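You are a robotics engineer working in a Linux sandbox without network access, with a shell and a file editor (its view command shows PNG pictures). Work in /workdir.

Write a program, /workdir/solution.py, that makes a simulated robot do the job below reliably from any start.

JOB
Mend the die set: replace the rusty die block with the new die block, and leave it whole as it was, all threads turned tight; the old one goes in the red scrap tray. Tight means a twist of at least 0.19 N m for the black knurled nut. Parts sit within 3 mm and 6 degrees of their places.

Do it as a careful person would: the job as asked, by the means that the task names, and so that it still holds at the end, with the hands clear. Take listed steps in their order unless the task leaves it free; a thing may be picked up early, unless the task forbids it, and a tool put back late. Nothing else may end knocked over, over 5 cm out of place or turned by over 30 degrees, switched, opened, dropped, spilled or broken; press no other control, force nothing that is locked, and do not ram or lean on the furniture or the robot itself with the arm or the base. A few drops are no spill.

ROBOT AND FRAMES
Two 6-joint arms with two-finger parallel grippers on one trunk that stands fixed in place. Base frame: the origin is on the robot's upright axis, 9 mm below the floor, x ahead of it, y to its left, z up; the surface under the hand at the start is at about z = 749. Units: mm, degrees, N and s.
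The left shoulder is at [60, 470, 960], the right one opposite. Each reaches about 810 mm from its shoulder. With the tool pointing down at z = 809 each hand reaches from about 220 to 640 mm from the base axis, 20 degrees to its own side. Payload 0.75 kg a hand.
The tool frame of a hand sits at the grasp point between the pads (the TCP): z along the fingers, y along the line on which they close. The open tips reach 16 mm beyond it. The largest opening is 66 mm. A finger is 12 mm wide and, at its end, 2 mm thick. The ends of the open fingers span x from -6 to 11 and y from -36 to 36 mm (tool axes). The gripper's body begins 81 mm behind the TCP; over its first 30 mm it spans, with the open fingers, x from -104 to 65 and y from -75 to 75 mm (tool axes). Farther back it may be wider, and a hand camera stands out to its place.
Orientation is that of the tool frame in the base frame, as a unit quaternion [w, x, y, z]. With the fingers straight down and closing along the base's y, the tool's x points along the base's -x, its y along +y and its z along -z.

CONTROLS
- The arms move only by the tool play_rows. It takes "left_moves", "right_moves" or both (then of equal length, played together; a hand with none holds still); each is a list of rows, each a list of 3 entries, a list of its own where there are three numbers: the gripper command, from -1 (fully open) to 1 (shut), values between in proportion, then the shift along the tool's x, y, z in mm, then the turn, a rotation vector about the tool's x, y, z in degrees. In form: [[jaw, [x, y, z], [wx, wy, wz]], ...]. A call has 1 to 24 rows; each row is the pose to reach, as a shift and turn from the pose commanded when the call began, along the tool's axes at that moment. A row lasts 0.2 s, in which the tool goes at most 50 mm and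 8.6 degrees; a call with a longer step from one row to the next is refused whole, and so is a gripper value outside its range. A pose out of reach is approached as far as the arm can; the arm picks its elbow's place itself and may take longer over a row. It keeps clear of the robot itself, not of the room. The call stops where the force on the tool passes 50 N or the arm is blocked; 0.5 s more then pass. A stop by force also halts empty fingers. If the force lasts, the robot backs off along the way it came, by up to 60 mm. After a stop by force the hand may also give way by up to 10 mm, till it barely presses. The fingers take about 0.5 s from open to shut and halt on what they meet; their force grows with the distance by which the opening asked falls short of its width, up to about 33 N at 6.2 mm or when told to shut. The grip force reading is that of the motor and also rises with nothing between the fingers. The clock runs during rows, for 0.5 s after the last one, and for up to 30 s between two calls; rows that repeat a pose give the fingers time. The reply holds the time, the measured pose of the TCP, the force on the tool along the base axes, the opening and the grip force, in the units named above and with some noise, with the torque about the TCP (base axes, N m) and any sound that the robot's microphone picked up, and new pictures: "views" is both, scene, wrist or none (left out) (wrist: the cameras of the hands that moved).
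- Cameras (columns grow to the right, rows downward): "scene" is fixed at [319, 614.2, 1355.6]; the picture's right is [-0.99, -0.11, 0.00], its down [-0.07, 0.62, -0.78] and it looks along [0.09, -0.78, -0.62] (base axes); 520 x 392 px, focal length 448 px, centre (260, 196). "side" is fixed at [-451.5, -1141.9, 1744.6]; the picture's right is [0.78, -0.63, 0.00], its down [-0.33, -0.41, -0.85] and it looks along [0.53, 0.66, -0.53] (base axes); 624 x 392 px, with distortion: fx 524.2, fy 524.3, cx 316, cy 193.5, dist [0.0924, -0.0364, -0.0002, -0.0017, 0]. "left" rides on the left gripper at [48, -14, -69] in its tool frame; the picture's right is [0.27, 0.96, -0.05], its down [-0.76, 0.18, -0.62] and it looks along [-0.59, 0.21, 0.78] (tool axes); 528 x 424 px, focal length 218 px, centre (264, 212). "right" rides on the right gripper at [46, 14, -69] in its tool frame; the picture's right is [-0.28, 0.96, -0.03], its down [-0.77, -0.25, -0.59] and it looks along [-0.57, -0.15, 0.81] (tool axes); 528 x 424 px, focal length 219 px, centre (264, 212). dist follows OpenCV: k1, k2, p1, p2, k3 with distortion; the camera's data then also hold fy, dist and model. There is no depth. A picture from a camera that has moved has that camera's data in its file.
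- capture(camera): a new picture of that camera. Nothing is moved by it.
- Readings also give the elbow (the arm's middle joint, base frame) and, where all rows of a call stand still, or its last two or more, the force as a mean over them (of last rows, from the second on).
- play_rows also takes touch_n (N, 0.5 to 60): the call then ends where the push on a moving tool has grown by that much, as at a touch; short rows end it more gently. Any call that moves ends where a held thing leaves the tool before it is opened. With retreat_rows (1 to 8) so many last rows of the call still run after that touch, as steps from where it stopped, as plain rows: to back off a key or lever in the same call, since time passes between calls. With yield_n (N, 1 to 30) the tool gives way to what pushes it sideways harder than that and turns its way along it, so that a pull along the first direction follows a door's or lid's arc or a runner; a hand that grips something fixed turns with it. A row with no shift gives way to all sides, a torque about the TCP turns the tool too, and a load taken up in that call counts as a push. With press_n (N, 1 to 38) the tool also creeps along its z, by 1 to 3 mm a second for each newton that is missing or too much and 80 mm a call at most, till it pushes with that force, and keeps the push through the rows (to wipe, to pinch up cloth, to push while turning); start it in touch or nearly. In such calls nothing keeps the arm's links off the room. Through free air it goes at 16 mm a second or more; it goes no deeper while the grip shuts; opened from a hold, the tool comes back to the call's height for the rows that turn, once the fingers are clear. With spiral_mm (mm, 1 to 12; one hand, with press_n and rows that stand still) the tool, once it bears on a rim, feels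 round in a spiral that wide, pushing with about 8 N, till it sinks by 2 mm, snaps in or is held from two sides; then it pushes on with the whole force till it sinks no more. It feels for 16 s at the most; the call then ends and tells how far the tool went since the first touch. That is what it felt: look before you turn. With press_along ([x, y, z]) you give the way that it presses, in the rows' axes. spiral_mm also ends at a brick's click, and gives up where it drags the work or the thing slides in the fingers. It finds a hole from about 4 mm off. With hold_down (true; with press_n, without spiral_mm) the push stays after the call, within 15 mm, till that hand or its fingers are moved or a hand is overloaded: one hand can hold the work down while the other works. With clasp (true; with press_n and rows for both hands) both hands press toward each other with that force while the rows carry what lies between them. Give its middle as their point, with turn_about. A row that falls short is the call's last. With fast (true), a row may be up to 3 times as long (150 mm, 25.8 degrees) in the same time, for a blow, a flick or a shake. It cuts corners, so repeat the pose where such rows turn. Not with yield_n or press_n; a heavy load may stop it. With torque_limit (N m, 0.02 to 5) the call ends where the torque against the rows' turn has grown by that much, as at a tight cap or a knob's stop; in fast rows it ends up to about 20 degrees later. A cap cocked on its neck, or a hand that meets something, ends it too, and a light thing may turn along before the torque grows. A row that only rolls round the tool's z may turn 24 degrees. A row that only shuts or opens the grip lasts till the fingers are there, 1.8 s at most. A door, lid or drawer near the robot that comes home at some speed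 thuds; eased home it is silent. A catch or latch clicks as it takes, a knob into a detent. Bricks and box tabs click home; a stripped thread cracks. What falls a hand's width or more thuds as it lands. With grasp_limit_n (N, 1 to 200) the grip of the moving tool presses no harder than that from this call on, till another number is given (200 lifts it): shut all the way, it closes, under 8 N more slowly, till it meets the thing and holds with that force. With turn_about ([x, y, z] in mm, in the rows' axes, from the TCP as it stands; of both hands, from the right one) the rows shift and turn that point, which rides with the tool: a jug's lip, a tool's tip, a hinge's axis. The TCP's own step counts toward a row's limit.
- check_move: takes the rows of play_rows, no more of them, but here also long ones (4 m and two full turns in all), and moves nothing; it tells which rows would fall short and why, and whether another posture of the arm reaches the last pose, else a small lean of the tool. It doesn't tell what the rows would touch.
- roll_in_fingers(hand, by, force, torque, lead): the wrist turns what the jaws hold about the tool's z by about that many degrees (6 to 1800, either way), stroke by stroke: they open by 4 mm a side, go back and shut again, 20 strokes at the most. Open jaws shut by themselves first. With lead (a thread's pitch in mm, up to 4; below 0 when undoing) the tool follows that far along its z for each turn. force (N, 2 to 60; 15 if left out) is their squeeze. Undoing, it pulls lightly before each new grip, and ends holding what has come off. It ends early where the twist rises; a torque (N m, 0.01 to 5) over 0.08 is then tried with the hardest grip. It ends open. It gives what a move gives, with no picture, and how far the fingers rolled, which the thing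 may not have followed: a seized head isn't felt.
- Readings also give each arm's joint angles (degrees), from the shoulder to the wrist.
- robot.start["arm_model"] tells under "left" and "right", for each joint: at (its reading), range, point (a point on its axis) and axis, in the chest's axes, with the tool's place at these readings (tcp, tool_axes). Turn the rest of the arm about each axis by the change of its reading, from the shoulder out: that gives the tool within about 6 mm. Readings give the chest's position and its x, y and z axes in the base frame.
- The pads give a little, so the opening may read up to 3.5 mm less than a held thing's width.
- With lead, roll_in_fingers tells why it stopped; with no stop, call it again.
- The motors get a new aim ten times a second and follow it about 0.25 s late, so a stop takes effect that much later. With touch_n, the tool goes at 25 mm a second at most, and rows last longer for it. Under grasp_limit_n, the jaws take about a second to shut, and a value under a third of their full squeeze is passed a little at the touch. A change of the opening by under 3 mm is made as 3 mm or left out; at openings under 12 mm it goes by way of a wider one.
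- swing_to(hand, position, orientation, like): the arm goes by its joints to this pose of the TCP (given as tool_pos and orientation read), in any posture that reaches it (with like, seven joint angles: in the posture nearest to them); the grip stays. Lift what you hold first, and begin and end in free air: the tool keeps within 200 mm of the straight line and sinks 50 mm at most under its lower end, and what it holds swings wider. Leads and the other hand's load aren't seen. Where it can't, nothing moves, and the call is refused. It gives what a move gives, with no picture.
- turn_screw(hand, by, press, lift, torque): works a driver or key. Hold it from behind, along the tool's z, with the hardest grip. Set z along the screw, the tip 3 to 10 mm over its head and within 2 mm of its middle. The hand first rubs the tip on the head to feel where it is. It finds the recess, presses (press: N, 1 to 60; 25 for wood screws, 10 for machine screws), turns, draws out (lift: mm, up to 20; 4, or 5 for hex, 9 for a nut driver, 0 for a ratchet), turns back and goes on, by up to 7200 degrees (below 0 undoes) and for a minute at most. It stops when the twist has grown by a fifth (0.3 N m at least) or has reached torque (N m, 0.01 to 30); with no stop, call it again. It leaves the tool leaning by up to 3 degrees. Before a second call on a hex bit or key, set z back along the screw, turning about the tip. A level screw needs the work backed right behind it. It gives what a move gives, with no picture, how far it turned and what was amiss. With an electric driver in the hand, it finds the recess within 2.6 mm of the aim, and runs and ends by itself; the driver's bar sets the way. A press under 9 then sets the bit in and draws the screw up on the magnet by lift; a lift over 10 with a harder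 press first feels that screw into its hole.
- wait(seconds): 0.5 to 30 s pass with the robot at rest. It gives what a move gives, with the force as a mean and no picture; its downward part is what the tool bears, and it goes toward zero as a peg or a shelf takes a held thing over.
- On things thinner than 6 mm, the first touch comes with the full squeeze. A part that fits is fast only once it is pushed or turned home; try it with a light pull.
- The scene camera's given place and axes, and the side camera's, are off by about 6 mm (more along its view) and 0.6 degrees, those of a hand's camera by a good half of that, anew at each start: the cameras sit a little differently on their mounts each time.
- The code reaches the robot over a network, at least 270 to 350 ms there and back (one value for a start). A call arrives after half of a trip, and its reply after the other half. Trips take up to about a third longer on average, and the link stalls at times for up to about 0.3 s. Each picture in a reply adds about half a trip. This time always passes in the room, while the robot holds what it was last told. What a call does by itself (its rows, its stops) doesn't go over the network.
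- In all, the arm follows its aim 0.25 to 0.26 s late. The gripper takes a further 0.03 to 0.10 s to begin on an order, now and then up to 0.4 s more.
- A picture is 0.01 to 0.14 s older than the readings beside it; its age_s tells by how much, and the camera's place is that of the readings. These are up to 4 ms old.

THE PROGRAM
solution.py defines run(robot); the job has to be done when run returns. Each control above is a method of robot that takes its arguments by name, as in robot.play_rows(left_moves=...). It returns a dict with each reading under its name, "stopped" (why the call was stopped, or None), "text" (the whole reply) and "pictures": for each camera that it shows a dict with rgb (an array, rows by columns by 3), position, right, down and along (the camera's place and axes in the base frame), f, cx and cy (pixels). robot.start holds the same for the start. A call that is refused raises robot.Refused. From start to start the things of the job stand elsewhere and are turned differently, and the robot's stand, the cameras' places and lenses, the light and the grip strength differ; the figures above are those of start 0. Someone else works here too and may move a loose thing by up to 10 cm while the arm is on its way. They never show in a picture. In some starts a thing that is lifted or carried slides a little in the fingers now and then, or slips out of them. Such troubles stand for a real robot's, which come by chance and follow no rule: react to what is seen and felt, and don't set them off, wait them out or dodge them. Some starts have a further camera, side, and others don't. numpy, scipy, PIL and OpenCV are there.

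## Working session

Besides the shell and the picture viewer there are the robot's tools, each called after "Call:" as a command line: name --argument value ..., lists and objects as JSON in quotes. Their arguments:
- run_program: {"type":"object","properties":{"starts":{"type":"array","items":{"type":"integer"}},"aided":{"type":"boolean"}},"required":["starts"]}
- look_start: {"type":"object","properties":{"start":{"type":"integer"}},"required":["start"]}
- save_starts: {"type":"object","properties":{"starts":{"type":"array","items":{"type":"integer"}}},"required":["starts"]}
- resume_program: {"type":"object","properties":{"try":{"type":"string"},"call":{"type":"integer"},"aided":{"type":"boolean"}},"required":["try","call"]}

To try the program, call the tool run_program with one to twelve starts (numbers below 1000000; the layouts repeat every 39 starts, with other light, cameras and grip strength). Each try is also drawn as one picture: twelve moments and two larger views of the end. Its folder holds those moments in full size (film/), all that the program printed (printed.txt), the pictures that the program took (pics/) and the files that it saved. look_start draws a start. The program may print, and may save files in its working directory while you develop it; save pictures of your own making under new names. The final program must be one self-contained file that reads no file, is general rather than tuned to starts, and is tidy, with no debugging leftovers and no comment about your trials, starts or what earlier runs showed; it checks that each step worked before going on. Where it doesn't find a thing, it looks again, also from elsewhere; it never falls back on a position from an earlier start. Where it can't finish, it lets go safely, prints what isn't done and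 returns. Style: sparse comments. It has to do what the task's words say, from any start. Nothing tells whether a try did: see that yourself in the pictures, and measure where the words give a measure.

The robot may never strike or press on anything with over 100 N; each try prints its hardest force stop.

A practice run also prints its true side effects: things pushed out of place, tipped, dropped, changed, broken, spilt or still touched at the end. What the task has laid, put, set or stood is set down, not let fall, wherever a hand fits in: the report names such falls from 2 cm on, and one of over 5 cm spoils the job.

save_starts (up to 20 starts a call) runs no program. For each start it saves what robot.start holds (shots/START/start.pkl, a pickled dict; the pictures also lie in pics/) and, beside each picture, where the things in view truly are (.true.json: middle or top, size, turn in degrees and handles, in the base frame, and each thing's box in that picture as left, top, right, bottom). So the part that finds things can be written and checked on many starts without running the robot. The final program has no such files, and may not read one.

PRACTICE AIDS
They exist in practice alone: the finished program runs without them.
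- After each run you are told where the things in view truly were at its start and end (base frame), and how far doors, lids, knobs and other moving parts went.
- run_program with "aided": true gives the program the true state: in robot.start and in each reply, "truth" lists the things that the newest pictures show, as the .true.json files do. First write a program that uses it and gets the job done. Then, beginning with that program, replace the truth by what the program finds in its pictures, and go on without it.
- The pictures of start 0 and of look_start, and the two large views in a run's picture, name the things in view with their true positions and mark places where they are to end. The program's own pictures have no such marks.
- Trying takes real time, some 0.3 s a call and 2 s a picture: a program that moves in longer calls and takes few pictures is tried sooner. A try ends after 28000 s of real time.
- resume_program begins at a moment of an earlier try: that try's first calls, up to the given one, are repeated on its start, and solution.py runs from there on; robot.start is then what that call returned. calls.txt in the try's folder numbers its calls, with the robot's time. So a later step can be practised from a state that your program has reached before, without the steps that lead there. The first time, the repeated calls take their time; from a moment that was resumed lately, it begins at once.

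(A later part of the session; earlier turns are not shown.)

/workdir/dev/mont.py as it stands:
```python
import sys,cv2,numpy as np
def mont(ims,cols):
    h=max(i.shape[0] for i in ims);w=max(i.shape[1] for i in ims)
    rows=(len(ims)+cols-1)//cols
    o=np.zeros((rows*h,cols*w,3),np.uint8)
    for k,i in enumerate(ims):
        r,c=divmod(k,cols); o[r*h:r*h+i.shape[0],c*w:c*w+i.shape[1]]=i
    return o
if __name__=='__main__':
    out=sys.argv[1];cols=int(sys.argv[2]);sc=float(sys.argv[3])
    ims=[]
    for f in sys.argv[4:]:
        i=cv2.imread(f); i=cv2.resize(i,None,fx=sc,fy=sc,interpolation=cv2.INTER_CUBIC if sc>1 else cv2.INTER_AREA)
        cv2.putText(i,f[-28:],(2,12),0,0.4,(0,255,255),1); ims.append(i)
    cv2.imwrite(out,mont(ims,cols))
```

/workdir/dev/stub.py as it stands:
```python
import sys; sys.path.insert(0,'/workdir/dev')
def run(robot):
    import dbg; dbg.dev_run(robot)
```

Call:
run_program --starts '[585,586,587,588,589,590,591,592,593,594,601,614]'

```text
start 585: the program ran to its end; ended at 1076 s after 633 calls; force stops 0; side effects: none; picture: runs/044_start585/film.png
truly, at the start (base frame, mm): die set sole middle [481.0, -109.0, 777.0], turned -129.0 degrees; new die block middle [430.0, -345.0, 768.0], turned 148.0 degrees; punch pin middle [414.0, -192.0, 775.0], turned -129.0 degrees; blue retainer middle [481.0, -109.0, 795.0], turned -129.0 degrees; black knurled nut middle [515.0, -67.0, 808.0], turned 139.0 degrees; black knurled nut middle [448.0, -150.0, 808.0], turned -82.0 degrees; rusty die block middle [481.0, -109.0, 767.0], turned -129.0 degrees; red scrap tray top [439.0, 141.0, 753.0], turned -103.0 degrees; red scrap tray middle [439.0, 141.0, 767.0], turned -103.0 degrees; spares board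 middle [387.0, -402.0, 760.0], turned -98.0 degrees; die set leaflet middle [704.0, -147.0, 882.0], turned -100.0 degrees
truly, at the end (base frame, mm): die set sole middle [482.0, -110.0, 777.0], turned -131.0 degrees; new die block middle [482.0, -110.0, 767.0], turned -131.0 degrees; blue retainer middle [482.0, -110.0, 795.0], turned -131.0 degrees; black knurled nut middle [517.0, -69.0, 807.0], turned -72.0 degrees; black knurled nut middle [447.0, -150.0, 807.0], turned 50.0 degrees; rusty die block middle [440.0, 139.0, 761.0], turned 166.0 degrees; red scrap tray top [439.0, 141.0, 753.0], turned -103.0 degrees; spares board middle [387.0, -402.0, 760.0], turned -98.0 degrees; red scrap tray middle [439.0, 141.0, 767.0], turned -103.0 degrees
The die set is mended, and the rusty die block is in the scrap tray.

start 586: the program ran to its end; ended at 1111 s after 685 calls; force stops 0; side effects: none; picture: runs/044_start586/film.png
truly, at the start (base frame, mm): die set sole middle [444.0, -53.0, 777.0], turned -53.0 degrees; new die block middle [381.0, -412.0, 768.0], turned 4.0 degrees; punch pin middle [374.0, 40.0, 775.0], turned -53.0 degrees; punch pin middle [444.0, -53.0, 775.0], turned -53.0 degrees; punch pin middle [515.0, -146.0, 775.0], turned -53.0 degrees; blue retainer middle [444.0, -53.0, 797.0], turned -53.0 degrees; black knurled nut middle [409.0, -7.0, 810.0], turned 53.0 degrees; black knurled nut middle [480.0, -100.0, 811.0], turned 63.0 degrees; rusty die block middle [444.0, -53.0, 766.0], turned -53.0 degrees; red scrap tray top [490.0, 208.0, 751.0], turned -78.0 degrees; red scrap tray middle [490.0, 208.0, 766.0], turned -78.0 degrees
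truly, at the end (base frame, mm): die set sole middle [451.0, -63.0, 777.0], turned -54.0 degrees; new die block middle [451.0, -63.0, 766.0], turned -54.0 degrees; punch pin middle [382.0, 31.0, 775.0], turned -41.0 degrees; punch pin middle [451.0, -62.0, 775.0], turned -70.0 degrees; punch pin middle [519.0, -157.0, 775.0], turned -50.0 degrees; blue retainer middle [451.0, -63.0, 797.0], turned -54.0 degrees; black knurled nut middle [416.0, -16.0, 810.0], turned -148.0 degrees; black knurled nut middle [485.0, -110.0, 810.0], turned -19.0 degrees; rusty die block middle [491.0, 207.0, 760.0], turned 13.0 degrees; red scrap tray top [490.0, 208.0, 751.0], turned -78.0 degrees; spares board middle [490.0, -468.0, 758.0], turned -81.0 degrees; red scrap tray middle [490.0, 208.0, 766.0], turned -78.0 degrees
The die set is mended, and the rusty die block is in the scrap tray.

start 587: the program ran to its end; ended at 1079 s after 674 calls; force stops 0; side effects: none; picture: runs/044_start587/film.png
truly, at the start (base frame, mm): die set sole middle [434.0, -95.0, 769.0], turned -91.0 degrees; new die block middle [502.0, -411.0, 760.0], turned -32.0 degrees; punch pin middle [436.0, 22.0, 767.0], turned -91.0 degrees; punch pin middle [434.0, -95.0, 767.0], turned -91.0 degrees; punch pin middle [432.0, -211.0, 767.0], turned -91.0 degrees; blue retainer middle [434.0, -95.0, 789.0], turned -91.0 degrees; black knurled nut middle [435.0, -36.0, 803.0], turned -48.0 degrees; black knurled nut middle [433.0, -153.0, 803.0], turned -111.0 degrees; rusty die block middle [434.0, -95.0, 758.0], turned -91.0 degrees; red scrap tray top [447.0, 205.0, 743.0], turned -76.0 degrees; red scrap tray middle [447.0, 205.0, 758.0], turned -76.0 degrees; spares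 board middle [422.0, -458.0, 750.0], turned -104.0 degrees
truly, at the end (base frame, mm): die set sole middle [433.0, -98.0, 769.0], turned -91.0 degrees; new die block middle [433.0, -97.0, 758.0], turned -91.0 degrees; punch pin middle [434.0, 19.0, 767.0], turned -114.0 degrees; punch pin middle [433.0, -97.0, 767.0], turned -91.0 degrees; punch pin middle [431.0, -214.0, 767.0], turned -98.0 degrees; blue retainer middle [433.0, -97.0, 789.0], turned -91.0 degrees; black knurled nut middle [434.0, -39.0, 802.0], turned 135.0 degrees; black knurled nut middle [432.0, -156.0, 802.0], turned 47.0 degrees; rusty die block middle [445.0, 205.0, 751.0], turned -167.0 degrees; red scrap tray top [447.0, 205.0, 743.0], turned -76.0 degrees; spares board middle [422.0, -458.0, 750.0], turned -104.0 degrees; red scrap tray middle [447.0, 205.0, 758.0], turned -76.0 degrees
The die set is mended, and the rusty die block is in the scrap tray.

start 588: the program ran to its end; ended at 996 s after 599 calls; force stops 0; side effects: none; picture: runs/044_start588/film.png
truly, at the start (base frame, mm): die set sole middle [436.0, -3.0, 776.0], turned -26.0 degrees; new die block middle [420.0, -288.0, 768.0], turned 165.0 degrees; blue retainer middle [436.0, -3.0, 793.0], turned -26.0 degrees; black knurled nut middle [389.0, 20.0, 805.0], turned -26.0 degrees; black knurled nut middle [482.0, -26.0, 805.0], turned 121.0 degrees; rusty die block middle [436.0, -3.0, 766.0], turned -26.0 degrees; red scrap tray top [477.0, 233.0, 753.0], turned -99.0 degrees; red scrap tray middle [477.0, 233.0, 766.0], turned -99.0 degrees; spares board middle [480.0, -342.0, 759.0], turned -78.0 degrees
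truly, at the end (base frame, mm): die set sole middle [437.0, -3.0, 776.0], turned -26.0 degrees; new die block middle [437.0, -3.0, 766.0], turned -25.0 degrees; punch pin middle [531.0, -48.0, 774.0], turned -20.0 degrees; blue retainer middle [437.0, -3.0, 793.0], turned -25.0 degrees; black knurled nut middle [390.0, 19.0, 805.0], turned -155.0 degrees; black knurled nut middle [484.0, -25.0, 805.0], turned 69.0 degrees; rusty die block middle [479.0, 231.0, 760.0], turned -9.0 degrees; red scrap tray top [477.0, 233.0, 753.0], turned -99.0 degrees; spares board middle [480.0, -342.0, 759.0], turned -78.0 degrees; red scrap tray middle [477.0, 233.0, 766.0], turned -99.0 degrees
The die set is mended, and the rusty die block is in the scrap tray.

start 589: the program ran to its end; ended at 1217 s after 703 calls; force stops 0; side effects: none; picture: runs/044_start589/film.png
truly, at the start (base frame, mm): die set sole middle [477.0, -70.0, 760.0], turned -34.0 degrees; new die block middle [372.0, -394.0, 750.0], turned 77.0 degrees; punch pin middle [390.0, -11.0, 757.0], turned -34.0 degrees; punch pin middle [477.0, -70.0, 757.0], turned -34.0 degrees; punch pin middle [565.0, -128.0, 757.0], turned -34.0 degrees; blue retainer middle [477.0, -70.0, 777.0], turned -34.0 degrees; black knurled nut middle [434.0, -40.0, 790.0], turned -77.0 degrees; black knurled nut middle [521.0, -99.0, 789.0], turned -34.0 degrees; rusty die block middle [477.0, -70.0, 749.0], turned -34.0 degrees; red scrap tray top [447.0, 167.0, 736.0], turned -96.0 degrees; red scrap tray middle [447.0, 167.0, 749.0], turned -96.0 degrees; spares board middle [476.0, -439.0, 742.0], turned -77.0 degrees; die set leaflet middle [733.0, -89.0, 865.0], turned -89.0 degrees
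truly, at the end (base frame, mm): die set sole middle [477.0, -69.0, 760.0], turned -34.0 degrees; new die block middle [477.0, -69.0, 749.0], turned -34.0 degrees; punch pin middle [390.0, -11.0, 757.0], turned -43.0 degrees; punch pin middle [477.0, -70.0, 757.0], turned -19.0 degrees; punch pin middle [564.0, -128.0, 757.0], turned -17.0 degrees; blue retainer middle [477.0, -70.0, 777.0], turned -34.0 degrees; black knurled nut middle [434.0, -40.0, 789.0], turned 21.0 degrees; black knurled nut middle [521.0, -98.0, 789.0], turned -34.0 degrees; rusty die block middle [447.0, 164.0, 743.0], turned -6.0 degrees; red scrap tray top [447.0, 167.0, 736.0], turned -96.0 degrees; spares board middle [476.0, -439.0, 742.0], turned -77.0 degrees; red scrap tray middle [447.0, 167.0, 749.0], turned -96.0 degrees
The die set is mended, and the rusty die block is in the scrap tray.

start 590: the program ran to its end; ended at 1010 s after 595 calls; force stops 1, the hardest at 50 N; side effects: none; picture: runs/044_start590/film.png
truly, at the start (base frame, mm): die set sole middle [424.0, -142.0, 775.0], turned -43.0 degrees; new die block middle [379.0, -473.0, 766.0], turned -151.0 degrees; punch pin middle [341.0, -64.0, 773.0], turned -43.0 degrees; punch pin middle [424.0, -142.0, 773.0], turned -43.0 degrees; punch pin middle [507.0, -219.0, 773.0], turned -43.0 degrees; blue retainer middle [424.0, -142.0, 794.0], turned -43.0 degrees; black knurled nut middle [382.0, -103.0, 807.0], turned 119.0 degrees; black knurled nut middle [465.0, -180.0, 807.0], turned -43.0 degrees; rusty die block middle [424.0, -142.0, 764.0], turned -43.0 degrees; red scrap tray top [514.0, 181.0, 750.0], turned -85.0 degrees; red scrap tray middle [514.0, 181.0, 764.0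], turned -85.0 degrees; spares board middle [452.0, -547.0, 757.0], turned -80.0 degrees; die set leaflet middle [724.0, -174.0, 878.0], turned -93.0 degrees
truly, at the end (base frame, mm): die set sole middle [422.0, -143.0, 775.0], turned -44.0 degrees; new die block middle [423.0, -143.0, 764.0], turned -44.0 degrees; punch pin middle [341.0, -64.0, 773.0], turned 143.0 degrees; punch pin middle [423.0, -143.0, 773.0], turned 121.0 degrees; punch pin middle [505.0, -222.0, 773.0], turned 101.0 degrees; blue retainer middle [423.0, -143.0, 794.0], turned -44.0 degrees; black knurled nut middle [381.0, -104.0, 807.0], turned 45.0 degrees; black knurled nut middle [463.0, -183.0, 807.0], turned -178.0 degrees; rusty die block middle [515.0, 178.0, 758.0], turned -175.0 degrees; red scrap tray top [514.0, 181.0, 750.0], turned -85.0 degrees; spares board middle [452.0, -547.0, 757.0], turned -80.0 degrees; red scrap tray middle [514.0, 181.0, 764.0], turned -85.0 degrees
The die set is mended, and the rusty die block is in the scrap tray.

start 591: the program ran to its end; ended at 1247 s after 749 calls; force stops 0; side effects: none; picture: runs/044_start591/film.png
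truly, at the start (base frame, mm): die set sole middle [490.0, -60.0, 770.0], turned -95.0 degrees; new die block middle [458.0, -295.0, 762.0], turned 178.0 degrees; punch pin middle [499.0, 57.0, 768.0], turned -95.0 degrees; punch pin middle [490.0, -60.0, 768.0], turned -95.0 degrees; punch pin middle [480.0, -176.0, 768.0], turned -95.0 degrees; blue retainer middle [490.0, -60.0, 789.0], turned -95.0 degrees; black knurled nut middle [495.0, -1.0, 802.0], turned -95.0 degrees; black knurled nut middle [485.0, -118.0, 802.0], turned -95.0 degrees; rusty die block middle [490.0, -60.0, 758.0], turned -95.0 degrees; red scrap tray top [466.0, 285.0, 744.0], turned -92.0 degrees; spares board middle [450.0, -373.0, 751.0], turned -97.0 degrees; red scrap tray middle [466.0, 285.0, 758.0], turned -92.0 degrees; die set leaflet middle [753.0, -65.0, 872.0], turned -87.0 degrees
truly, at the end (base frame, mm): die set sole middle [488.0, -56.0, 770.0], turned -95.0 degrees; new die block middle [488.0, -56.0, 758.0], turned -95.0 degrees; punch pin middle [498.0, 60.0, 768.0], turned -81.0 degrees; punch pin middle [488.0, -56.0, 768.0], turned -59.0 degrees; punch pin middle [478.0, -172.0, 768.0], turned -95.0 degrees; blue retainer middle [489.0, -56.0, 789.0], turned -95.0 degrees; black knurled nut middle [494.0, 2.0, 802.0], turned -173.0 degrees; black knurled nut middle [483.0, -115.0, 802.0], turned -114.0 degrees; rusty die block middle [467.0, 282.0, 752.0], turned -2.0 degrees; red scrap tray top [466.0, 285.0, 744.0], turned -92.0 degrees; spares board middle [450.0, -373.0, 751.0], turned -97.0 degrees; red scrap tray middle [466.0, 285.0, 758.0], turned -92.0 degrees
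The die set is mended, and the rusty die block is in the scrap tray.

start 592: the program ran to its end; ended at 1040 s after 627 calls; force stops 0; side effects: none; picture: runs/044_start592/film.png
truly, at the start (base frame, mm): die set sole middle [452.0, -51.0, 773.0], turned -110.0 degrees; new die block middle [503.0, -389.0, 764.0], turned 133.0 degrees; punch pin middle [485.0, 43.0, 771.0], turned -110.0 degrees; punch pin middle [452.0, -51.0, 771.0], turned -110.0 degrees; punch pin middle [418.0, -145.0, 771.0], turned -110.0 degrees; blue retainer middle [452.0, -51.0, 790.0], turned -110.0 degrees; black knurled nut middle [469.0, -4.0, 801.0], turned -1.0 degrees; black knurled nut middle [435.0, -98.0, 801.0], turned -25.0 degrees; rusty die block middle [452.0, -51.0, 763.0], turned -110.0 degrees; red scrap tray top [545.0, 234.0, 750.0], turned -82.0 degrees; spares board middle [424.0, -454.0, 757.0], turned -106.0 degrees; red scrap tray middle [545.0, 234.0, 763.0], turned -82.0 degrees; die set leaflet middle [733.0, -100.0, 879.0], turned -92.0 degrees
truly, at the end (base frame, mm): die set sole middle [381.0, -117.0, 773.0], turned -116.0 degrees; new die block middle [381.0, -117.0, 763.0], turned -116.0 degrees; punch pin middle [425.0, -27.0, 771.0], turned -114.0 degrees; punch pin middle [381.0, -117.0, 771.0], turned -120.0 degrees; punch pin middle [338.0, -207.0, 771.0], turned -84.0 degrees; blue retainer middle [382.0, -116.0, 790.0], turned -116.0 degrees; black knurled nut middle [403.0, -72.0, 801.0], turned -27.0 degrees; black knurled nut middle [359.0, -162.0, 801.0], turned -49.0 degrees; rusty die block middle [547.0, 232.0, 757.0], turned 8.0 degrees; red scrap tray top [545.0, 234.0, 751.0], turned -82.0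 degrees; spares board middle [424.0, -454.0, 757.0], turned -106.0 degrees; red scrap tray middle [545.0, 234.0, 763.0], turned -82.0 degrees
Stopped because the rusty die block was not found. Not done: put the rusty die block in the scrap tray; slide the die set back.

start 593: the program ran to its end; ended at 1301 s after 799 calls; force stops 1, the hardest at 50 N; side effects: none; picture: runs/044_start593/film.png
truly, at the start (base frame, mm): die set sole middle [440.0, 32.0, 778.0], turned -40.0 degrees; new die block middle [447.0, -296.0, 770.0], turned 11.0 degrees; blue retainer middle [440.0, 32.0, 796.0], turned -40.0 degrees; black knurled nut middle [398.0, 67.0, 808.0], turned -40.0 degrees; black knurled nut middle [482.0, -2.0, 808.0], turned -40.0 degrees; rusty die block middle [440.0, 32.0, 767.0], turned -40.0 degrees; red scrap tray top [457.0, 306.0, 753.0], turned -109.0 degrees; red scrap tray middle [457.0, 306.0, 767.0], turned -109.0 degrees
truly, at the end (base frame, mm): die set sole middle [444.0, 29.0, 778.0], turned -42.0 degrees; new die block middle [444.0, 29.0, 767.0], turned -41.0 degrees; punch pin middle [525.0, -43.0, 776.0], turned -8.0 degrees; blue retainer middle [444.0, 29.0, 796.0], turned -42.0 degrees; black knurled nut middle [403.0, 65.0, 808.0], turned 57.0 degrees; black knurled nut middle [484.0, -7.0, 808.0], turned 31.0 degrees; rusty die block middle [457.0, 303.0, 761.0], turned -19.0 degrees; red scrap tray top [457.0, 306.0, 753.0], turned -109.0 degrees; spares board middle [422.0, -358.0, 760.0], turned -82.0 degrees; red scrap tray middle [457.0, 306.0, 767.0], turned -109.0 degrees
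The die set is mended, and the rusty die block is in the scrap tray.

start 594: the program ran to its end; ended at 1026 s after 602 calls; force stops 0; side effects: none; picture: runs/044_start594/film.png
truly, at the start (base frame, mm): die set sole middle [406.0, -24.0, 768.0], turned -63.0 degrees; new die block middle [437.0, -383.0, 758.0], turned 61.0 degrees; punch pin middle [352.0, 80.0, 766.0], turned -63.0 degrees; punch pin middle [406.0, -24.0, 766.0], turned -63.0 degrees; punch pin middle [459.0, -128.0, 766.0], turned -63.0 degrees; blue retainer middle [406.0, -24.0, 788.0], turned -63.0 degrees; black knurled nut middle [379.0, 28.0, 801.0], turned -63.0 degrees; black knurled nut middle [433.0, -76.0, 801.0], turned -63.0 degrees; rusty die block middle [406.0, -24.0, 757.0], turned -63.0 degrees; red scrap tray top [489.0, 240.0, 742.0], turned -100.0 degrees; red scrap tray middle [489.0, 240.0, 757.0], turned -100.0 degrees
truly, at the end (base frame, mm): die set sole middle [409.0, -26.0, 768.0], turned -63.0 degrees; new die block middle [409.0, -26.0, 757.0], turned -63.0 degrees; punch pin middle [357.0, 79.0, 766.0], turned -63.0 degrees; punch pin middle [409.0, -25.0, 766.0], turned -63.0 degrees; punch pin middle [462.0, -130.0, 766.0], turned -63.0 degrees; blue retainer middle [409.0, -26.0, 788.0], turned -63.0 degrees; black knurled nut middle [383.0, 26.0, 801.0], turned -145.0 degrees; black knurled nut middle [436.0, -78.0, 801.0], turned -144.0 degrees; rusty die block middle [489.0, 239.0, 750.0], turned -10.0 degrees; red scrap tray top [489.0, 240.0, 742.0], turned -100.0 degrees; spares board middle [503.0, -482.0, 749.0], turned -87.0 degrees; red scrap tray middle [489.0, 240.0, 757.0], turned -100.0 degrees
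The die set is mended, and the rusty die block is in the scrap tray.

start 601: the program ran to its end; ended at 1242 s after 743 calls; force stops 0; side effects: none; picture: runs/044_start601/film.png
truly, at the start (base frame, mm): die set sole middle [415.0, -47.0, 762.0], turned -46.0 degrees; new die block middle [400.0, -312.0, 754.0], turned 48.0 degrees; blue retainer middle [415.0, -47.0, 779.0], turned -46.0 degrees; black knurled nut middle [380.0, -10.0, 790.0], turned 62.0 degrees; black knurled nut middle [451.0, -84.0, 791.0], turned -128.0 degrees; rusty die block middle [415.0, -47.0, 752.0], turned -46.0 degrees; red scrap tray top [408.0, 251.0, 739.0], turned -99.0 degrees; red scrap tray middle [408.0, 251.0, 752.0], turned -99.0 degrees; spares board middle [460.0, -353.0, 745.0], turned -90.0 degrees; die set leaflet middle [660.0, 55.0, 868.0], turned -95.0 degrees
truly, at the end (base frame, mm): die set sole middle [414.0, -44.0, 762.0], turned -48.0 degrees; new die block middle [414.0, -45.0, 752.0], turned -48.0 degrees; punch pin middle [414.0, -45.0, 760.0], turned -15.0 degrees; punch pin middle [483.0, -121.0, 760.0], turned 2.0 degrees; blue retainer middle [415.0, -45.0, 779.0], turned -48.0 degrees; black knurled nut middle [380.0, -6.0, 790.0], turned -28.0 degrees; black knurled nut middle [448.0, -82.0, 790.0], turned 139.0 degrees; rusty die block middle [407.0, 254.0, 746.0], turned -8.0 degrees; red scrap tray top [408.0, 256.0, 739.0], turned -99.0 degrees; spares board middle [460.0, -353.0, 745.0], turned -90.0 degrees; red scrap tray middle [408.0, 256.0, 752.0], turned -99.0 degrees
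The die set is mended, and the rusty die block is in the scrap tray.

start 614: the program ran to its end; ended at 1195 s after 711 calls; force stops 0; side effects: none; picture: runs/044_start614/film.png
truly, at the start (base frame, mm): die set sole middle [434.0, -109.0, 775.0], turned -118.0 degrees; new die block middle [404.0, -382.0, 767.0], turned 13.0 degrees; punch pin middle [386.0, -200.0, 773.0], turned -118.0 degrees; blue retainer middle [434.0, -109.0, 792.0], turned -118.0 degrees; black knurled nut middle [458.0, -63.0, 803.0], turned -118.0 degrees; black knurled nut middle [410.0, -154.0, 804.0], turned -68.0 degrees; rusty die block middle [434.0, -109.0, 765.0], turned -118.0 degrees; red scrap tray top [468.0, 224.0, 752.0], turned -98.0 degrees; red scrap tray middle [468.0, 224.0, 765.0], turned -98.0 degrees; spares board middle [485.0, -383.0, 758.0], turned -81.0 degrees; die set leaflet middle [760.0, 22.0, 881.0], turned -81.0 degrees
truly, at the end (base frame, mm): die set sole middle [434.0, -106.0, 775.0], turned -116.0 degrees; new die block middle [434.0, -106.0, 765.0], turned -116.0 degrees; blue retainer middle [434.0, -106.0, 792.0], turned -117.0 degrees; black knurled nut middle [457.0, -60.0, 803.0], turned -95.0 degrees; black knurled nut middle [411.0, -152.0, 803.0], turned 31.0 degrees; rusty die block middle [468.0, 223.0, 759.0], turned -8.0 degrees; red scrap tray top [468.0, 224.0, 752.0], turned -98.0 degrees; spares board middle [485.0, -383.0, 758.0], turned -81.0 degrees; red scrap tray middle [468.0, 224.0, 765.0], turned -98.0 degrees
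The die set is mended, and the rusty die block is in the scrap tray.
```

```bash
cd /workdir && cp solution.py dev/built_044.txt && cp dev/stub.py solution.py
```

```text
(no output)
```

Call:
run_program --starts '[590,592,593]'

```text
start 590: the program ran to its end; ended at 986 s after 576 calls; force stops 0; side effects: none; picture: runs/045_start590/film.png
truly, at the start (base frame, mm): die set sole middle [424.0, -142.0, 775.0], turned -43.0 degrees; new die block middle [379.0, -473.0, 766.0], turned -151.0 degrees; punch pin middle [341.0, -64.0, 773.0], turned -43.0 degrees; punch pin middle [424.0, -142.0, 773.0], turned -43.0 degrees; punch pin middle [507.0, -219.0, 773.0], turned -43.0 degrees; blue retainer middle [424.0, -142.0, 794.0], turned -43.0 degrees; black knurled nut middle [382.0, -103.0, 807.0], turned 119.0 degrees; black knurled nut middle [465.0, -180.0, 807.0], turned -43.0 degrees; rusty die block middle [424.0, -142.0, 764.0], turned -43.0 degrees; red scrap tray top [514.0, 181.0, 750.0], turned -85.0 degrees; red scrap tray middle [514.0, 181.0, 764.0], turned -85.0 degrees; spares board middle [452.0, -547.0, 757.0], turned -80.0 degrees; die set leaflet middle [724.0, -174.0, 878.0], turned -93.0 degrees
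truly, at the end (base frame, mm): die set sole middle [422.0, -143.0, 775.0], turned -43.0 degrees; new die block middle [422.0, -142.0, 764.0], turned -43.0 degrees; punch pin middle [339.0, -65.0, 773.0], turned -48.0 degrees; punch pin middle [422.0, -142.0, 773.0], turned -58.0 degrees; punch pin middle [505.0, -219.0, 773.0], turned -50.0 degrees; blue retainer middle [422.0, -142.0, 794.0], turned -43.0 degrees; black knurled nut middle [380.0, -104.0, 807.0], turned 51.0 degrees; black knurled nut middle [464.0, -182.0, 807.0], turned -175.0 degrees; rusty die block middle [514.0, 180.0, 758.0], turned 5.0 degrees; red scrap tray top [514.0, 181.0, 750.0], turned -85.0 degrees; spares board middle [452.0, -547.0, 757.0], turned -80.0 degrees; red scrap tray middle [514.0, 181.0, 764.0], turned -85.0 degrees

start 592: the program ran to its end; ended at 999 s after 605 calls; force stops 0; side effects: none; picture: runs/045_start592/film.png
truly, at the start (base frame, mm): die set sole middle [452.0, -51.0, 773.0], turned -110.0 degrees; new die block middle [503.0, -389.0, 764.0], turned 133.0 degrees; punch pin middle [485.0, 43.0, 771.0], turned -110.0 degrees; punch pin middle [452.0, -51.0, 771.0], turned -110.0 degrees; punch pin middle [418.0, -145.0, 771.0], turned -110.0 degrees; blue retainer middle [452.0, -51.0, 790.0], turned -110.0 degrees; black knurled nut middle [469.0, -4.0, 801.0], turned -1.0 degrees; black knurled nut middle [435.0, -98.0, 801.0], turned -25.0 degrees; rusty die block middle [452.0, -51.0, 763.0], turned -110.0 degrees; red scrap tray top [545.0, 234.0, 750.0], turned -82.0 degrees; spares board middle [424.0, -454.0, 757.0], turned -106.0 degrees; red scrap tray middle [545.0, 234.0, 763.0], turned -82.0 degrees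; die set leaflet middle [733.0, -100.0, 879.0], turned -92.0 degrees
truly, at the end (base frame, mm): die set sole middle [377.0, -125.0, 773.0], turned -118.0 degrees; new die block middle [377.0, -125.0, 763.0], turned -118.0 degrees; punch pin middle [424.0, -36.0, 771.0], turned -130.0 degrees; punch pin middle [377.0, -125.0, 771.0], turned -129.0 degrees; punch pin middle [330.0, -214.0, 771.0], turned -132.0 degrees; blue retainer middle [377.0, -125.0, 790.0], turned -118.0 degrees; black knurled nut middle [400.0, -81.0, 801.0], turned -27.0 degrees; black knurled nut middle [353.0, -169.0, 801.0], turned -46.0 degrees; rusty die block middle [546.0, 233.0, 757.0], turned 8.0 degrees; red scrap tray top [545.0, 234.0, 751.0], turned -82.0 degrees; spares board middle [424.0, -454.0, 757.0], turned -106.0 degrees; red scrap tray middle [545.0, 234.0, 763.0], turned -82.0 degrees
FAILED scrap_old_block 601 Failure('the rusty die block was not found')

start 593: the program ran to its end; ended at 1191 s after 734 calls; force stops 0; side effects: none; picture: runs/045_start593/film.png
truly, at the start (base frame, mm): die set sole middle [440.0, 32.0, 778.0], turned -40.0 degrees; new die block middle [447.0, -296.0, 770.0], turned 11.0 degrees; blue retainer middle [440.0, 32.0, 796.0], turned -40.0 degrees; black knurled nut middle [398.0, 67.0, 808.0], turned -40.0 degrees; black knurled nut middle [482.0, -2.0, 808.0], turned -40.0 degrees; rusty die block middle [440.0, 32.0, 767.0], turned -40.0 degrees; red scrap tray top [457.0, 306.0, 753.0], turned -109.0 degrees; red scrap tray middle [457.0, 306.0, 767.0], turned -109.0 degrees
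truly, at the end (base frame, mm): die set sole middle [444.0, 30.0, 778.0], turned -41.0 degrees; new die block middle [444.0, 30.0, 767.0], turned -41.0 degrees; punch pin middle [526.0, -42.0, 776.0], turned -40.0 degrees; blue retainer middle [444.0, 31.0, 796.0], turned -41.0 degrees; black knurled nut middle [403.0, 66.0, 808.0], turned 24.0 degrees; black knurled nut middle [485.0, -6.0, 808.0], turned 11.0 degrees; rusty die block middle [457.0, 308.0, 761.0], turned -19.0 degrees; red scrap tray top [457.0, 306.0, 753.0], turned -110.0 degrees; spares board middle [421.0, -350.0, 760.0], turned -83.0 degrees; red scrap tray middle [457.0, 306.0, 767.0], turned -110.0 degrees
```

```bash
cd /workdir && awk '/== screw_nuts_on done/{p=1} p' runs/045_start592/log.txt | cut -c1-170 | head -40; for s in 590 593; do echo "### $s"; grep -B5 -A4 "^STOP.*force" runs/045_start$s/log.txt | cut -c1-190; grep -B4 -A1 '!!.*force' runs/045_start$s/trace.txt | sed -E 's/sag \[[^]]*\]//' | cut -c1-250; done
```

```text
== screw_nuts_on done: call 548 t 878 k 0.924
cand die set [ 379. -120.] -110 ['109/155 x40/40', '57/78 x6/19'] 87
cand die set [ 378. -127.] -110 ['146/151 x38/38', '60/75 x6/16'] 96
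FOUND die set [11.62 -2.95 -0.1   0.05 -0.02  5.73] []
   f556 die:168/168(x22/22) new:36/45(x0/0) retainer:84/84(x10/10) nut:61/67 nut:13/22 
   f558 die:84/84(x10/10) new:47/51(x9/12) punch:7/9 retainer:54/60(x0/0) nut:59/67 nut:59/67 
cand scrap tray [542. 242.] -170 ['225/228 x81/84'] 96
cand scrap tray [549. 245.] -170 ['187/192 x57/60'] 57
FOUND scrap tray [   542.81    237.47 -10000.02     -0.01      0.05   -171.02] []
   f565 rusty:182/187(x99/99) 
take rusty die block [-0.61  0.39  1.56  0.22  0.28 -0.2 ] 20.3
nearer [  0.   100.     0.11  -0.     0.13   0.  ]
slid [ 0.24 -0.    0.37  0.   -0.   -0.21] [-1.17  0.75 -1.4   0.15  0.25  0.13] [  8.2 -12.   -6.4] 20.1
overreach 0
   f578 rusty:65/98(x45/47) [-0.35 -0.06  0.67 -0.11  0.13  0.04]
   f578 scrap:74/74(x2/2) 
set rusty die block [ 1.02 -1.26  1.65 -0.03 -0.16 -0.39] 20.1
   f584 rusty:79/182(x78/95) 
   f584 rusty:80/182(x78/95) 
LOST rusty die block
Traceback (most recent call last):
  File "/workdir/dev/dbg.py", line 57, in dev_run
    S.step=st;getattr(job,st)();CHECK(job,st)
              ~~~~~~~~~~~~~~~^^
  File "/workdir/dev/p6_job.py", line 790, in scrap_old_block
    self.persist(self.old, self.carry_to_tray, lambda: self.look(self.old) and self.in_tray())
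    ~~~~~~~~~~~~^^^^^^^^^^^^^^^^^^^^^^^^^^^^^^^^^^^^^^^^^^^^^^^^^^^^^^^^^^^^^^^^^^^^^^^^^^^^^^
  File "/workdir/dev/p6_job.py", line 189, in persist
    self.search(part)
    ~~~~~~~~~~~^^^^^^
  File "/workdir/dev/p6_job.py", line 150, in search
    raise Failure(f"the {part.name} was not found")
dbg.Failure: the rusty die block was not found

### 590
### 593
```

```bash
cd /workdir && ls runs/045_start592/pics/*left.png | tail -11 | tr '\n' ' '; python dev/mont.py /tmp/m.png 2 0.55 runs/045_start592/f578.jpg runs/045_start592/f584.jpg; python dev/mont.py /tmp/m2.png 2 1 $(ls runs/045_start592/pics/*left.png | tail -8 | head -1); grep -hA1 "^set rusty" runs/0[34]*/log.txt | grep -oE "rusty:[0-9]+/[0-9]+" | awk -F'[:/]' '{printf "%.2f\n",$2/$3}' | sort -n | head -12 | tr '\n' ' '; sed -n 1,32p dev/p2_parts.py; grep -n -A14 "def make_block" dev/p2_parts.py;  awk '/def colours/{p=1} p' dev/p3_vision.py | head -120
```

```text
runs/045_start592/pics/620_left.png runs/045_start592/pics/633_left.png runs/045_start592/pics/640_left.png runs/045_start592/pics/643_left.png runs/045_start592/pics/645_left.png runs/045_start592/pics/647_left.png runs/045_start592/pics/649_left.png runs/045_start592/pics/651_left.png runs/045_start592/pics/653_left.png runs/045_start592/pics/655_left.png runs/045_start592/pics/657_left.png 0.43 0.45 0.47 0.48 0.49 0.49 0.54 0.54 0.55 0.58 0.59 0.59 # ---------------------------------------------------------------- the parts

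# Nominal sizes in mm; the common scale of all parts is measured.
STUDS = (-54.0, 54.0)
PINS = (-108.0, 0.0, 108.0)
SOLE_TOP, STUD_TOP = 10.0, 56.2
BLOCK_HEIGHT, RETAINER_HEIGHT, NUT_HEIGHT = 15.0, 9.0, 15.0
RETAINER_SEAT = 41.8
NUT_SEAT = RETAINER_SEAT + RETAINER_HEIGHT
PIN_HEAD, PIN_SHANK = 16.0, 14.0

# Mixes of red, green and blue in which a face outshines its surroundings.
DARK = (0.0, -0.7, -0.3)
BLUE = (-0.5, 0.0, 1.0)
STEEL = (0.0, 0.0, 1.0)
RUST = ((1.0, -1.4, 0.0), (0.15, 0.5, -0.65))
BRASS = ((0.0, 1.0, -1.2), (0.0, 0.0, -0.7))
LABEL = (0.5, 0.5, 0.0)
RED = (1.0, -1.0, 0.0)

# Least and greatest ratios of red to green and of blue to green.
GREYS = ((0.65, 0.82), (1.25, 1.35))
BLUES = ((0.0, 1.2), (0.9, 9.0))
BROWNS = ((1.3, 0.2), (2.8, 0.95))
YELLOWS = ((0.9, 0.0), (1.6, 0.7))
REDS = ((1.7, 0.3), (99.0, 9.0))


class Outline:
    """The edges of a solid; each may show some mm off its place, the more where shadows adjoin it."""

    def __init__(self, solid, tones, top_only=False, hole=False, off=0.12):
65:def make_block(name, colours, tone, top_only):
66-    bar = Box(236, 22, 0, BLOCK_HEIGHT)
67-    bright = np.maximum(tone, 0)
68-    bores = holes(STUDS, 11.5, BLOCK_HEIGHT, bright) + holes(PINS, 6.8, BLOCK_HEIGHT, bright)
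69-    return Part(name, (236, 22, BLOCK_HEIGHT), colours, [bar], [Outline(bar, tone, top_only)] + bores)
70-
71-
72-def make_retainer():
73-    bar = Box(244, 22.3, 0, RETAINER_HEIGHT)
74-    return Part("retainer", (244, 22, RETAINER_HEIGHT), BLUES, [bar],
75-                [Outline(bar, BLUE, top_only=True)] + holes(STUDS, 6.6, RETAINER_HEIGHT, STEEL))
76-
77-
78-def make_nut():
79-    body = Cylinder(25.7, 3, NUT_HEIGHT)
    def colours(self, view, part, points):
        """The colours at those of the part's points that are in the picture."""
        pixels = view.pixels(apply(self.to_camera(view, part), points))
        columns, rows = pixels[view.shows(pixels)].round().astype(int).T
        return view.image[rows, columns]

    def has_colour(self, view, part):
        """Whether a fair share of the part's top face has the part's colour."""
        grid = np.array([[x, y, 1] for x in np.linspace(-0.25, 0.25, 12) for y in (-0.32, 0.32)]) * part.size
        colours = self.colours(view, part, grid * [1 if part.round else 1.8, 1, 1]) + 2
        ratios = colours[:, ::2] / colours[:, 1:2]
        return ((ratios > part.colours[0]) & (ratios < part.colours[1])).all(1).sum() > 0.25 * len(colours)

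    def is_twin(self, part):
        """Whether the part is taken to be where another of its kind is."""
        return any(norm(difference(self.pose(part), self.pose(other))[:2]) < 24
                   for other in self.parts if other.name == part.name and other is not part)

    def find(self, view, part, poses, share):
        """Fit a loose part, with all on it, from each of these poses; the belief changes only if one is borne out."""
        before = best = self.snapshot()
        most = 0
        for pose in [pose @ frame(R=rot_z(turn)) for pose in poses for turn in part.turns]:
            self.restore(before)
            self.put(part, None, pose, [20, 20, 8, 7, 5, 4] if pose[2, 3] else [20, 20, 0.1, 0.1, 0.1, 4])
            if self.has_colour(view, part) and not self.is_twin(part):
                found = self.fit(view, self.riders(part), 14)
                matches = [match for rider, match in found.items() if rider is part or not rider.round]
                merit = sum(match.good - share * match.seen for match in matches) - 0.05 * part.size[0]
                if merit > most and sum(match.cross_good - 0.3 * match.cross_seen for match in matches) > 8:
                    DEBUG("cand", part.name, pose[:2, 3].round(), round(heading(pose[:, 0])), [f'{m.good}/{m.seen} x{m.cross_good}/{m.cross_seen}' for m in found.values()][:2], round(merit))
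                    most, best = merit, self.snapshot()
        self.restore(best)
        return most > 0


class Match:
    """How much of a part's expected outline a picture bears out: all of it, and what runs across its length."""

    def __init__(self):
        self.seen = self.good = self.cross_seen = self.cross_good = 0
        self.marks = []  # DEV

    def add(self, good, across):
        self.seen, self.good = self.seen + len(good), self.good + good.sum()
        self.cross_seen, self.cross_good = self.cross_seen + across.sum(), self.cross_good + good[across].sum()


def fit_mount(view, given):
    """The camera's true place on the hand, from the open fingers; also the share of them matched."""
    points, tangents, within = finger_outline(view.gap, given[1, 3])
    spread = np.array([2.5, 2.5, 3.5, 0.25, 0.25, 0.25])
    darkness = np.float32([[-0.3], [-0.55], [-0.15]])
    error = np.zeros(6)

    def project(e):
        return view.pixels(apply(inv(nudge(given, e)), points))

    for reach in (28, 20, 12, 6, 3, 2, 2):
        at, normals = view.outward(inv(nudge(given, error)), points, tangents, within)
        offset, strength = view.steps(at, normals, darkness, reach, 75 if reach > 3 else None)
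        ok = (strength > 6) & view.shows(at)
        J = np.stack([((project(error + 1e-3 * e) - at) * normals).sum(1) / 1e-3 for e in np.eye(6)], 1)
        width, step = max(0.3, reach / 10), np.zeros(6)
        for tolerance in (5, 3, 1.5, 1.5):
            w = ok / (1 + ((offset - J @ step) / width / tolerance) ** 2) / width ** 2 / 3
            step = np.linalg.solve(J.T * w @ J + np.diag(spread ** -2), J.T * w @ offset - error / spread ** 2)
        error += step
    good = ok & (abs(offset - J @ step) < 0.6)
    return error, good.reshape(6, -1).mean(1).min()
```

View /tmp/m.png

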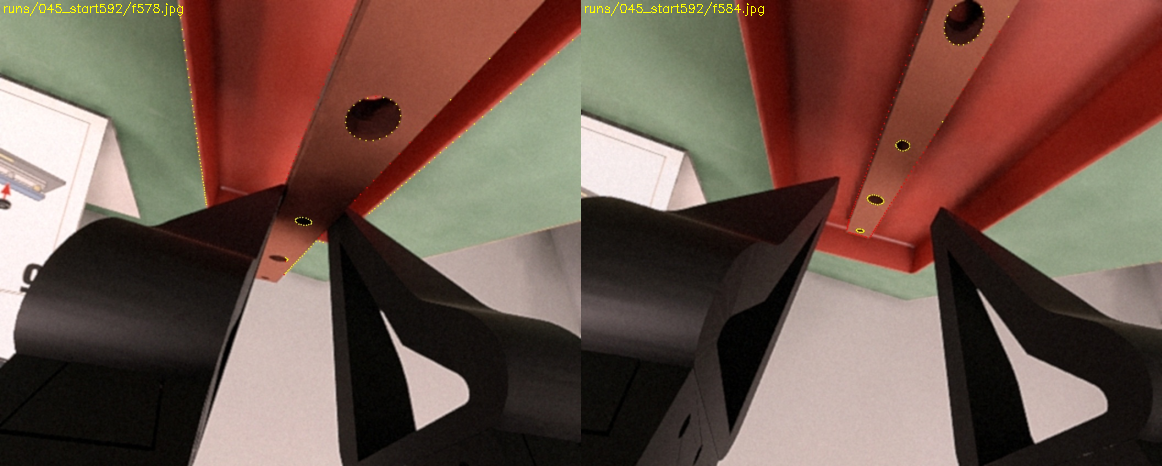

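View /tmp/m2.png

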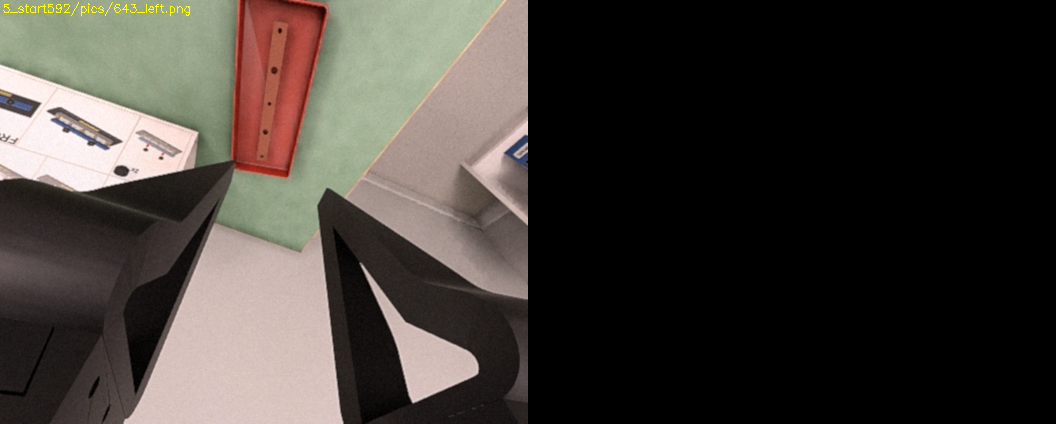

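```bash
cd /workdir && sed -n 29,63p dev/p2_parts.py; awk '/def steps/{p=1} /def mask_fingers|def cast|^class Belief/{p=0} p' dev/p3_vision.py; awk '/    def fit\(/{p=1} /def colours/{p=0} p' dev/p3_vision.py; sed -n 1,40p dev/p3_vision.py
```

```text
class Outline:
    """The edges of a solid; each may show some mm off its place, the more where shadows adjoin it."""

    def __init__(self, solid, tones, top_only=False, hole=False, off=0.12):
        self.solid, self.top_only, self.hole, self.off = solid, top_only or hole, hole, off
        self.tones = np.float32(tones).reshape(-1, 3).T * (-1 if hole else 1)


class Part:
    """A rigid thing, placed relative to the table, another part or a hand."""

    def __init__(self, name, size, colours, solids, outlines, turns=(0,)):
        self.name, self.size, self.colours = name, np.array(size, float), np.array(colours)
        self.solids, self.outlines, self.turns = solids, outlines, turns
        self.round = size[0] == size[1]
        self.parent = self.origin = None


def holes(places, diameter, z, tone):
    return [Outline(Cylinder(diameter, z, z, x), tone, hole=True) for x in places]


def stud_tips():
    return [Outline(Cylinder(5.8, RETAINER_HEIGHT, STUD_TOP - RETAINER_SEAT - 0.6, x), (1, 0, 0)) for x in STUDS]


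def make_sole():
    plate = Box(283.4, 71.8, 0, SOLE_TOP)
    label = Box(84.5, 12.6, SOLE_TOP, SOLE_TOP + 0.3, y=-24.8)
    studs = [Cylinder(10.6, SOLE_TOP, RETAINER_SEAT, x) for x in STUDS]
    tips = [Cylinder(6, RETAINER_SEAT, STUD_TOP, x) for x in STUDS]
    return Part("die set", (284, 72, SOLE_TOP), GREYS, [plate] + studs + tips,
                [Outline(plate, [DARK, STEEL], top_only=True, off=0.5), Outline(label, LABEL, top_only=True)],
                turns=(0, 180))

    def steps(self, at, normals, tones, reach, ceiling=None):
        """Offset along each normal at which one of the tones falls most sharply, and by how much."""
        reach = np.broadcast_to(reach, len(at))[:, None]
        offsets = np.arange(-np.ceil(reach.max()) - 1, np.ceil(reach.max()) + 1.01, 0.5)
        along = np.c_[-normals[:, 1], normals[:, 0]]
        profile = 0
        for side in (-1, 0, 1):
            grid = ((at + side * along)[:, None] + offsets[:, None] * normals[:, None]).astype(np.float32)
            profile = profile + cv2.remap(self.image, grid, None, cv2.INTER_LINEAR,
                                          borderMode=cv2.BORDER_REPLICATE) @ tones / 3
        if ceiling:
            profile = np.maximum(profile, -ceiling)
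        hidden = cv2.remap(self.covered, grid, None, cv2.INTER_NEAREST)[:, 1:-1]
        fall, offsets = (profile[:, :-2] - profile[:, 2:]).max(2), offsets[1:-1]
        peak = np.zeros(fall.shape, bool)
        peak[:, 1:-1] = (fall[:, 1:-1] >= fall[:, :-2]) & (fall[:, 1:-1] > fall[:, 2:])
        merit = fall * (1 - 0.5 * (offsets / reach) ** 2) * (peak & (abs(offsets) <= reach) & (hidden == 0))
        rows, best = np.arange(len(at)), merit[:, 1:-1].argmax(1) + 1
        a, b, c = fall[rows, best - 1], fall[rows, best], fall[rows, best + 1]
        fine = 0.25 * np.clip((c - a) / np.maximum(2 * b - a - c, 1e-3), -1, 1)
        return offsets[best] + fine, b * (merit[rows, best] > 0)


    def fit(self, view, parts, farthest=25):
        """Update the belief from the parts' outlines; gives how well each part matched."""
        belief = self.belief
        prior, P = belief.snapshot()
        used = np.unique(np.concatenate([self.unknowns(view, part) for part in parts]))
        spread = P[np.ix_(used, used)]
        weight, found = inv(spread), {part: Match() for part in parts}
        for shrink in (1, 0.6, 0.3, 0.15, 0, 0):
            measured = list(zip(*self.measure(view, parts, used, spread, shrink, farthest)))
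            if not measured:
                belief.restore((prior, P))
                return found
            J, miss, reach, bias = map(np.concatenate, measured[1:5])
            edges = np.concatenate([16 * i + numbers for i, numbers in enumerate(measured[5])])
            step, narrowed = robust_step(J, miss, np.maximum(0.35, reach / 7), bias, edges,
                                         weight, (prior - belief.x)[used])
            belief.x[used] += step
        good = np.split(abs(miss - J @ step) < 0.45 + 2.2 * bias, np.cumsum([len(m) for m in measured[2]]))
        for (part, at), numbers, ok in zip(measured[0], measured[5], good):
            found[part].add(ok, numbers >= CROSS_EDGE)
            found[part].marks.append((at, ok))  # DEV
        gain = P[:, used] @ weight
        belief.x = prior + gain @ (belief.x - prior)[used]
        P = P - gain @ (spread - narrowed) @ gain.T
        belief.P = (P + P.T) / 2
        return found

    def riders(self, part):
        """The part and all that sits on it."""
        return [part] + [rider for child in self.parts if child.parent is part for rider in self.riders(child)]

    def from_above(self, view, corner, shape, cell, height):
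        """The picture laid onto a level plane, rows along x and columns along y, and where it is valid."""
        cells = np.indices(shape).reshape(2, -1).T
        points = apply(inv(self.camera(view)), np.c_[corner + cell * cells, np.full(len(cells), self.table + height)])
        pixels = view.pixels(points)
        valid = view.shows(pixels) & (points[:, 2] > 20)
        image = cv2.remap(view.image, np.float32(pixels).reshape(*shape, 2), None, cv2.INTER_LINEAR)
        return image, valid.reshape(shape)

    def candidates(self, view, part, around, radius, rest):
        """Level poses, resting at this height, at which the part and the top bar on it would explain edges."""
        cell = min(2.5, part.size[1] / 9)
        inner = int(radius / cell)
        half = inner + int(0.65 * part.size[0] / cell) + 4
        around, marks = np.asarray(around, float), []
        bars = sorted((rider.origin[2, 3], rider) for rider in self.riders(part)[1:] if not rider.round)
        for foot, piece in [(0, part)] + bars[-1:]:
            image, valid = self.from_above(view, around - cell * half, (2 * half, 2 * half), cell,
                                           rest + self.scale * (foot + piece.size[2]))
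            valid = cv2.erode(np.float32(valid), np.ones((5, 5)))
            for outline in piece.outlines:
                slopes = np.array(np.gradient(cv2.GaussianBlur(image @ outline.tones[:, 0], (0, 0), 1.0)))
                field = -slopes * valid / (np.hypot(*slopes) + 4)
                points, tangents, within, _ = outline.solid.edges(1e4 * UP, True)
                normals = np.cross(tangents, UP)
                normals *= np.sign((normals * (points - within)).sum(1))[:, None]
                marks += [(point, normal, (*field, valid)) for point, normal in zip(points, normals)]
        points, normals, fields = zip(*marks)
        best, yaws = np.full((2 * inner, 2 * inner), -1.0), np.zeros((2 * inner, 2 * inner))
        for size in self.scale * np.array((0.9, 1, 1.1) if self.belief.spread("scale")[0] > 0.02 else (1,)):
            for yaw in [0] if part.round else np.arange(0, 360, 2.0):
                agreement = seen = 0
                starts = (size / cell * np.array(points) @ rot_z(yaw).T).round().astype(int) + half - inner
                for (i, j, _), (x, y, _), field in zip(starts, (normals @ rot_z(yaw).T).tolist(), fields):
                    window = np.s_[i:i + 2 * inner, j:j + 2 * inner]
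                    agreement += x * field[0][window] + y * field[1][window]
                    seen += field[2][window]
                score = agreement / (seen + 0.5 * len(points))
                yaws[score > best] = yaw
                best = np.maximum(best, score)
        for _ in range(8):
            peak = np.unravel_index(best.argmax(), best.shape)
            if best[peak] > 0.12:
                yield frame([*(around + cell * (np.array(peak) - inner)), rest], rot_z(yaws[peak]))
            cv2.circle(best, (int(peak[1]), int(peak[0])), int(0.12 * part.size[0] / cell) + 4, -1, -1)

# ---------------------------------------------------------------- seeing

TIP_Z = 16.0
FINGER_HULLS = (
    [[-1, 0, 16], [9, 0, 16], [9, 2, 16], [-1, 2, 16], [20, 26, -40], [20, 5, -40], [-25, 6, -50], [-22, 30, -50]],
    [[x, y, z] for x, z in ((18, -30), (27, -42), (27, -54), (15, -66), (-25, -66), (-25, -50)) for y in (3, 36)],
)


def finger_outline(gap, camera_side):
    """Points on the fingers' silhouettes in the tool frame, their tangents, and points within."""
    points, tangents, within = [], [], []
    for side in (-1, 1):
        near = side * camera_side > 0
        front, back = np.array([9.0, gap / 2, TIP_Z]), np.array([-0.7, gap / 2, TIP_Z])
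        lines = ((front + [0, 0.57 if near else -0.42, 0], [0.2, 0.435 if near else 0.45, -1], 1.4, 28),
                 (back - [0, 0.25 if near else 0.42, 0], [-0.374, 0.105, -1] if near else [-0.36, 0.1, -1], 2, 40),
                 (back, [1, 0, 0], 1.9, 7.8))
        mirror = np.array([1, side, 1])
        for start, along, first, last in lines:
            for t in np.linspace(first, last, 16):
                points.append((start + t * np.array(along)) * mirror)
                tangents.append(along * mirror)
                within.append([2, side * (gap / 2 + 5), -5])
    return np.array(points), np.array(tangents, float), np.array(within)


class View:
    """A picture, with the readings of the hand that took it."""

    def __init__(self, picture, hand):
        self.rgb = picture["rgb"]
        self.image = cv2.GaussianBlur(np.float32(self.rgb / hand.cast), (0, 0), 0.7)
        self.f = picture["f"]
        self.centre = np.array([picture["cx"], picture["cy"]]) - 0.5
        self.given = frame(picture["position"], np.array([picture[a] for a in ("right", "down", "along")]).T)
        self.hand, self.joints, self.gap = hand, hand.joints, hand.gap
        self.covered = np.zeros(self.rgb.shape[:2], np.uint8)

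    def pixels(self, points):
```

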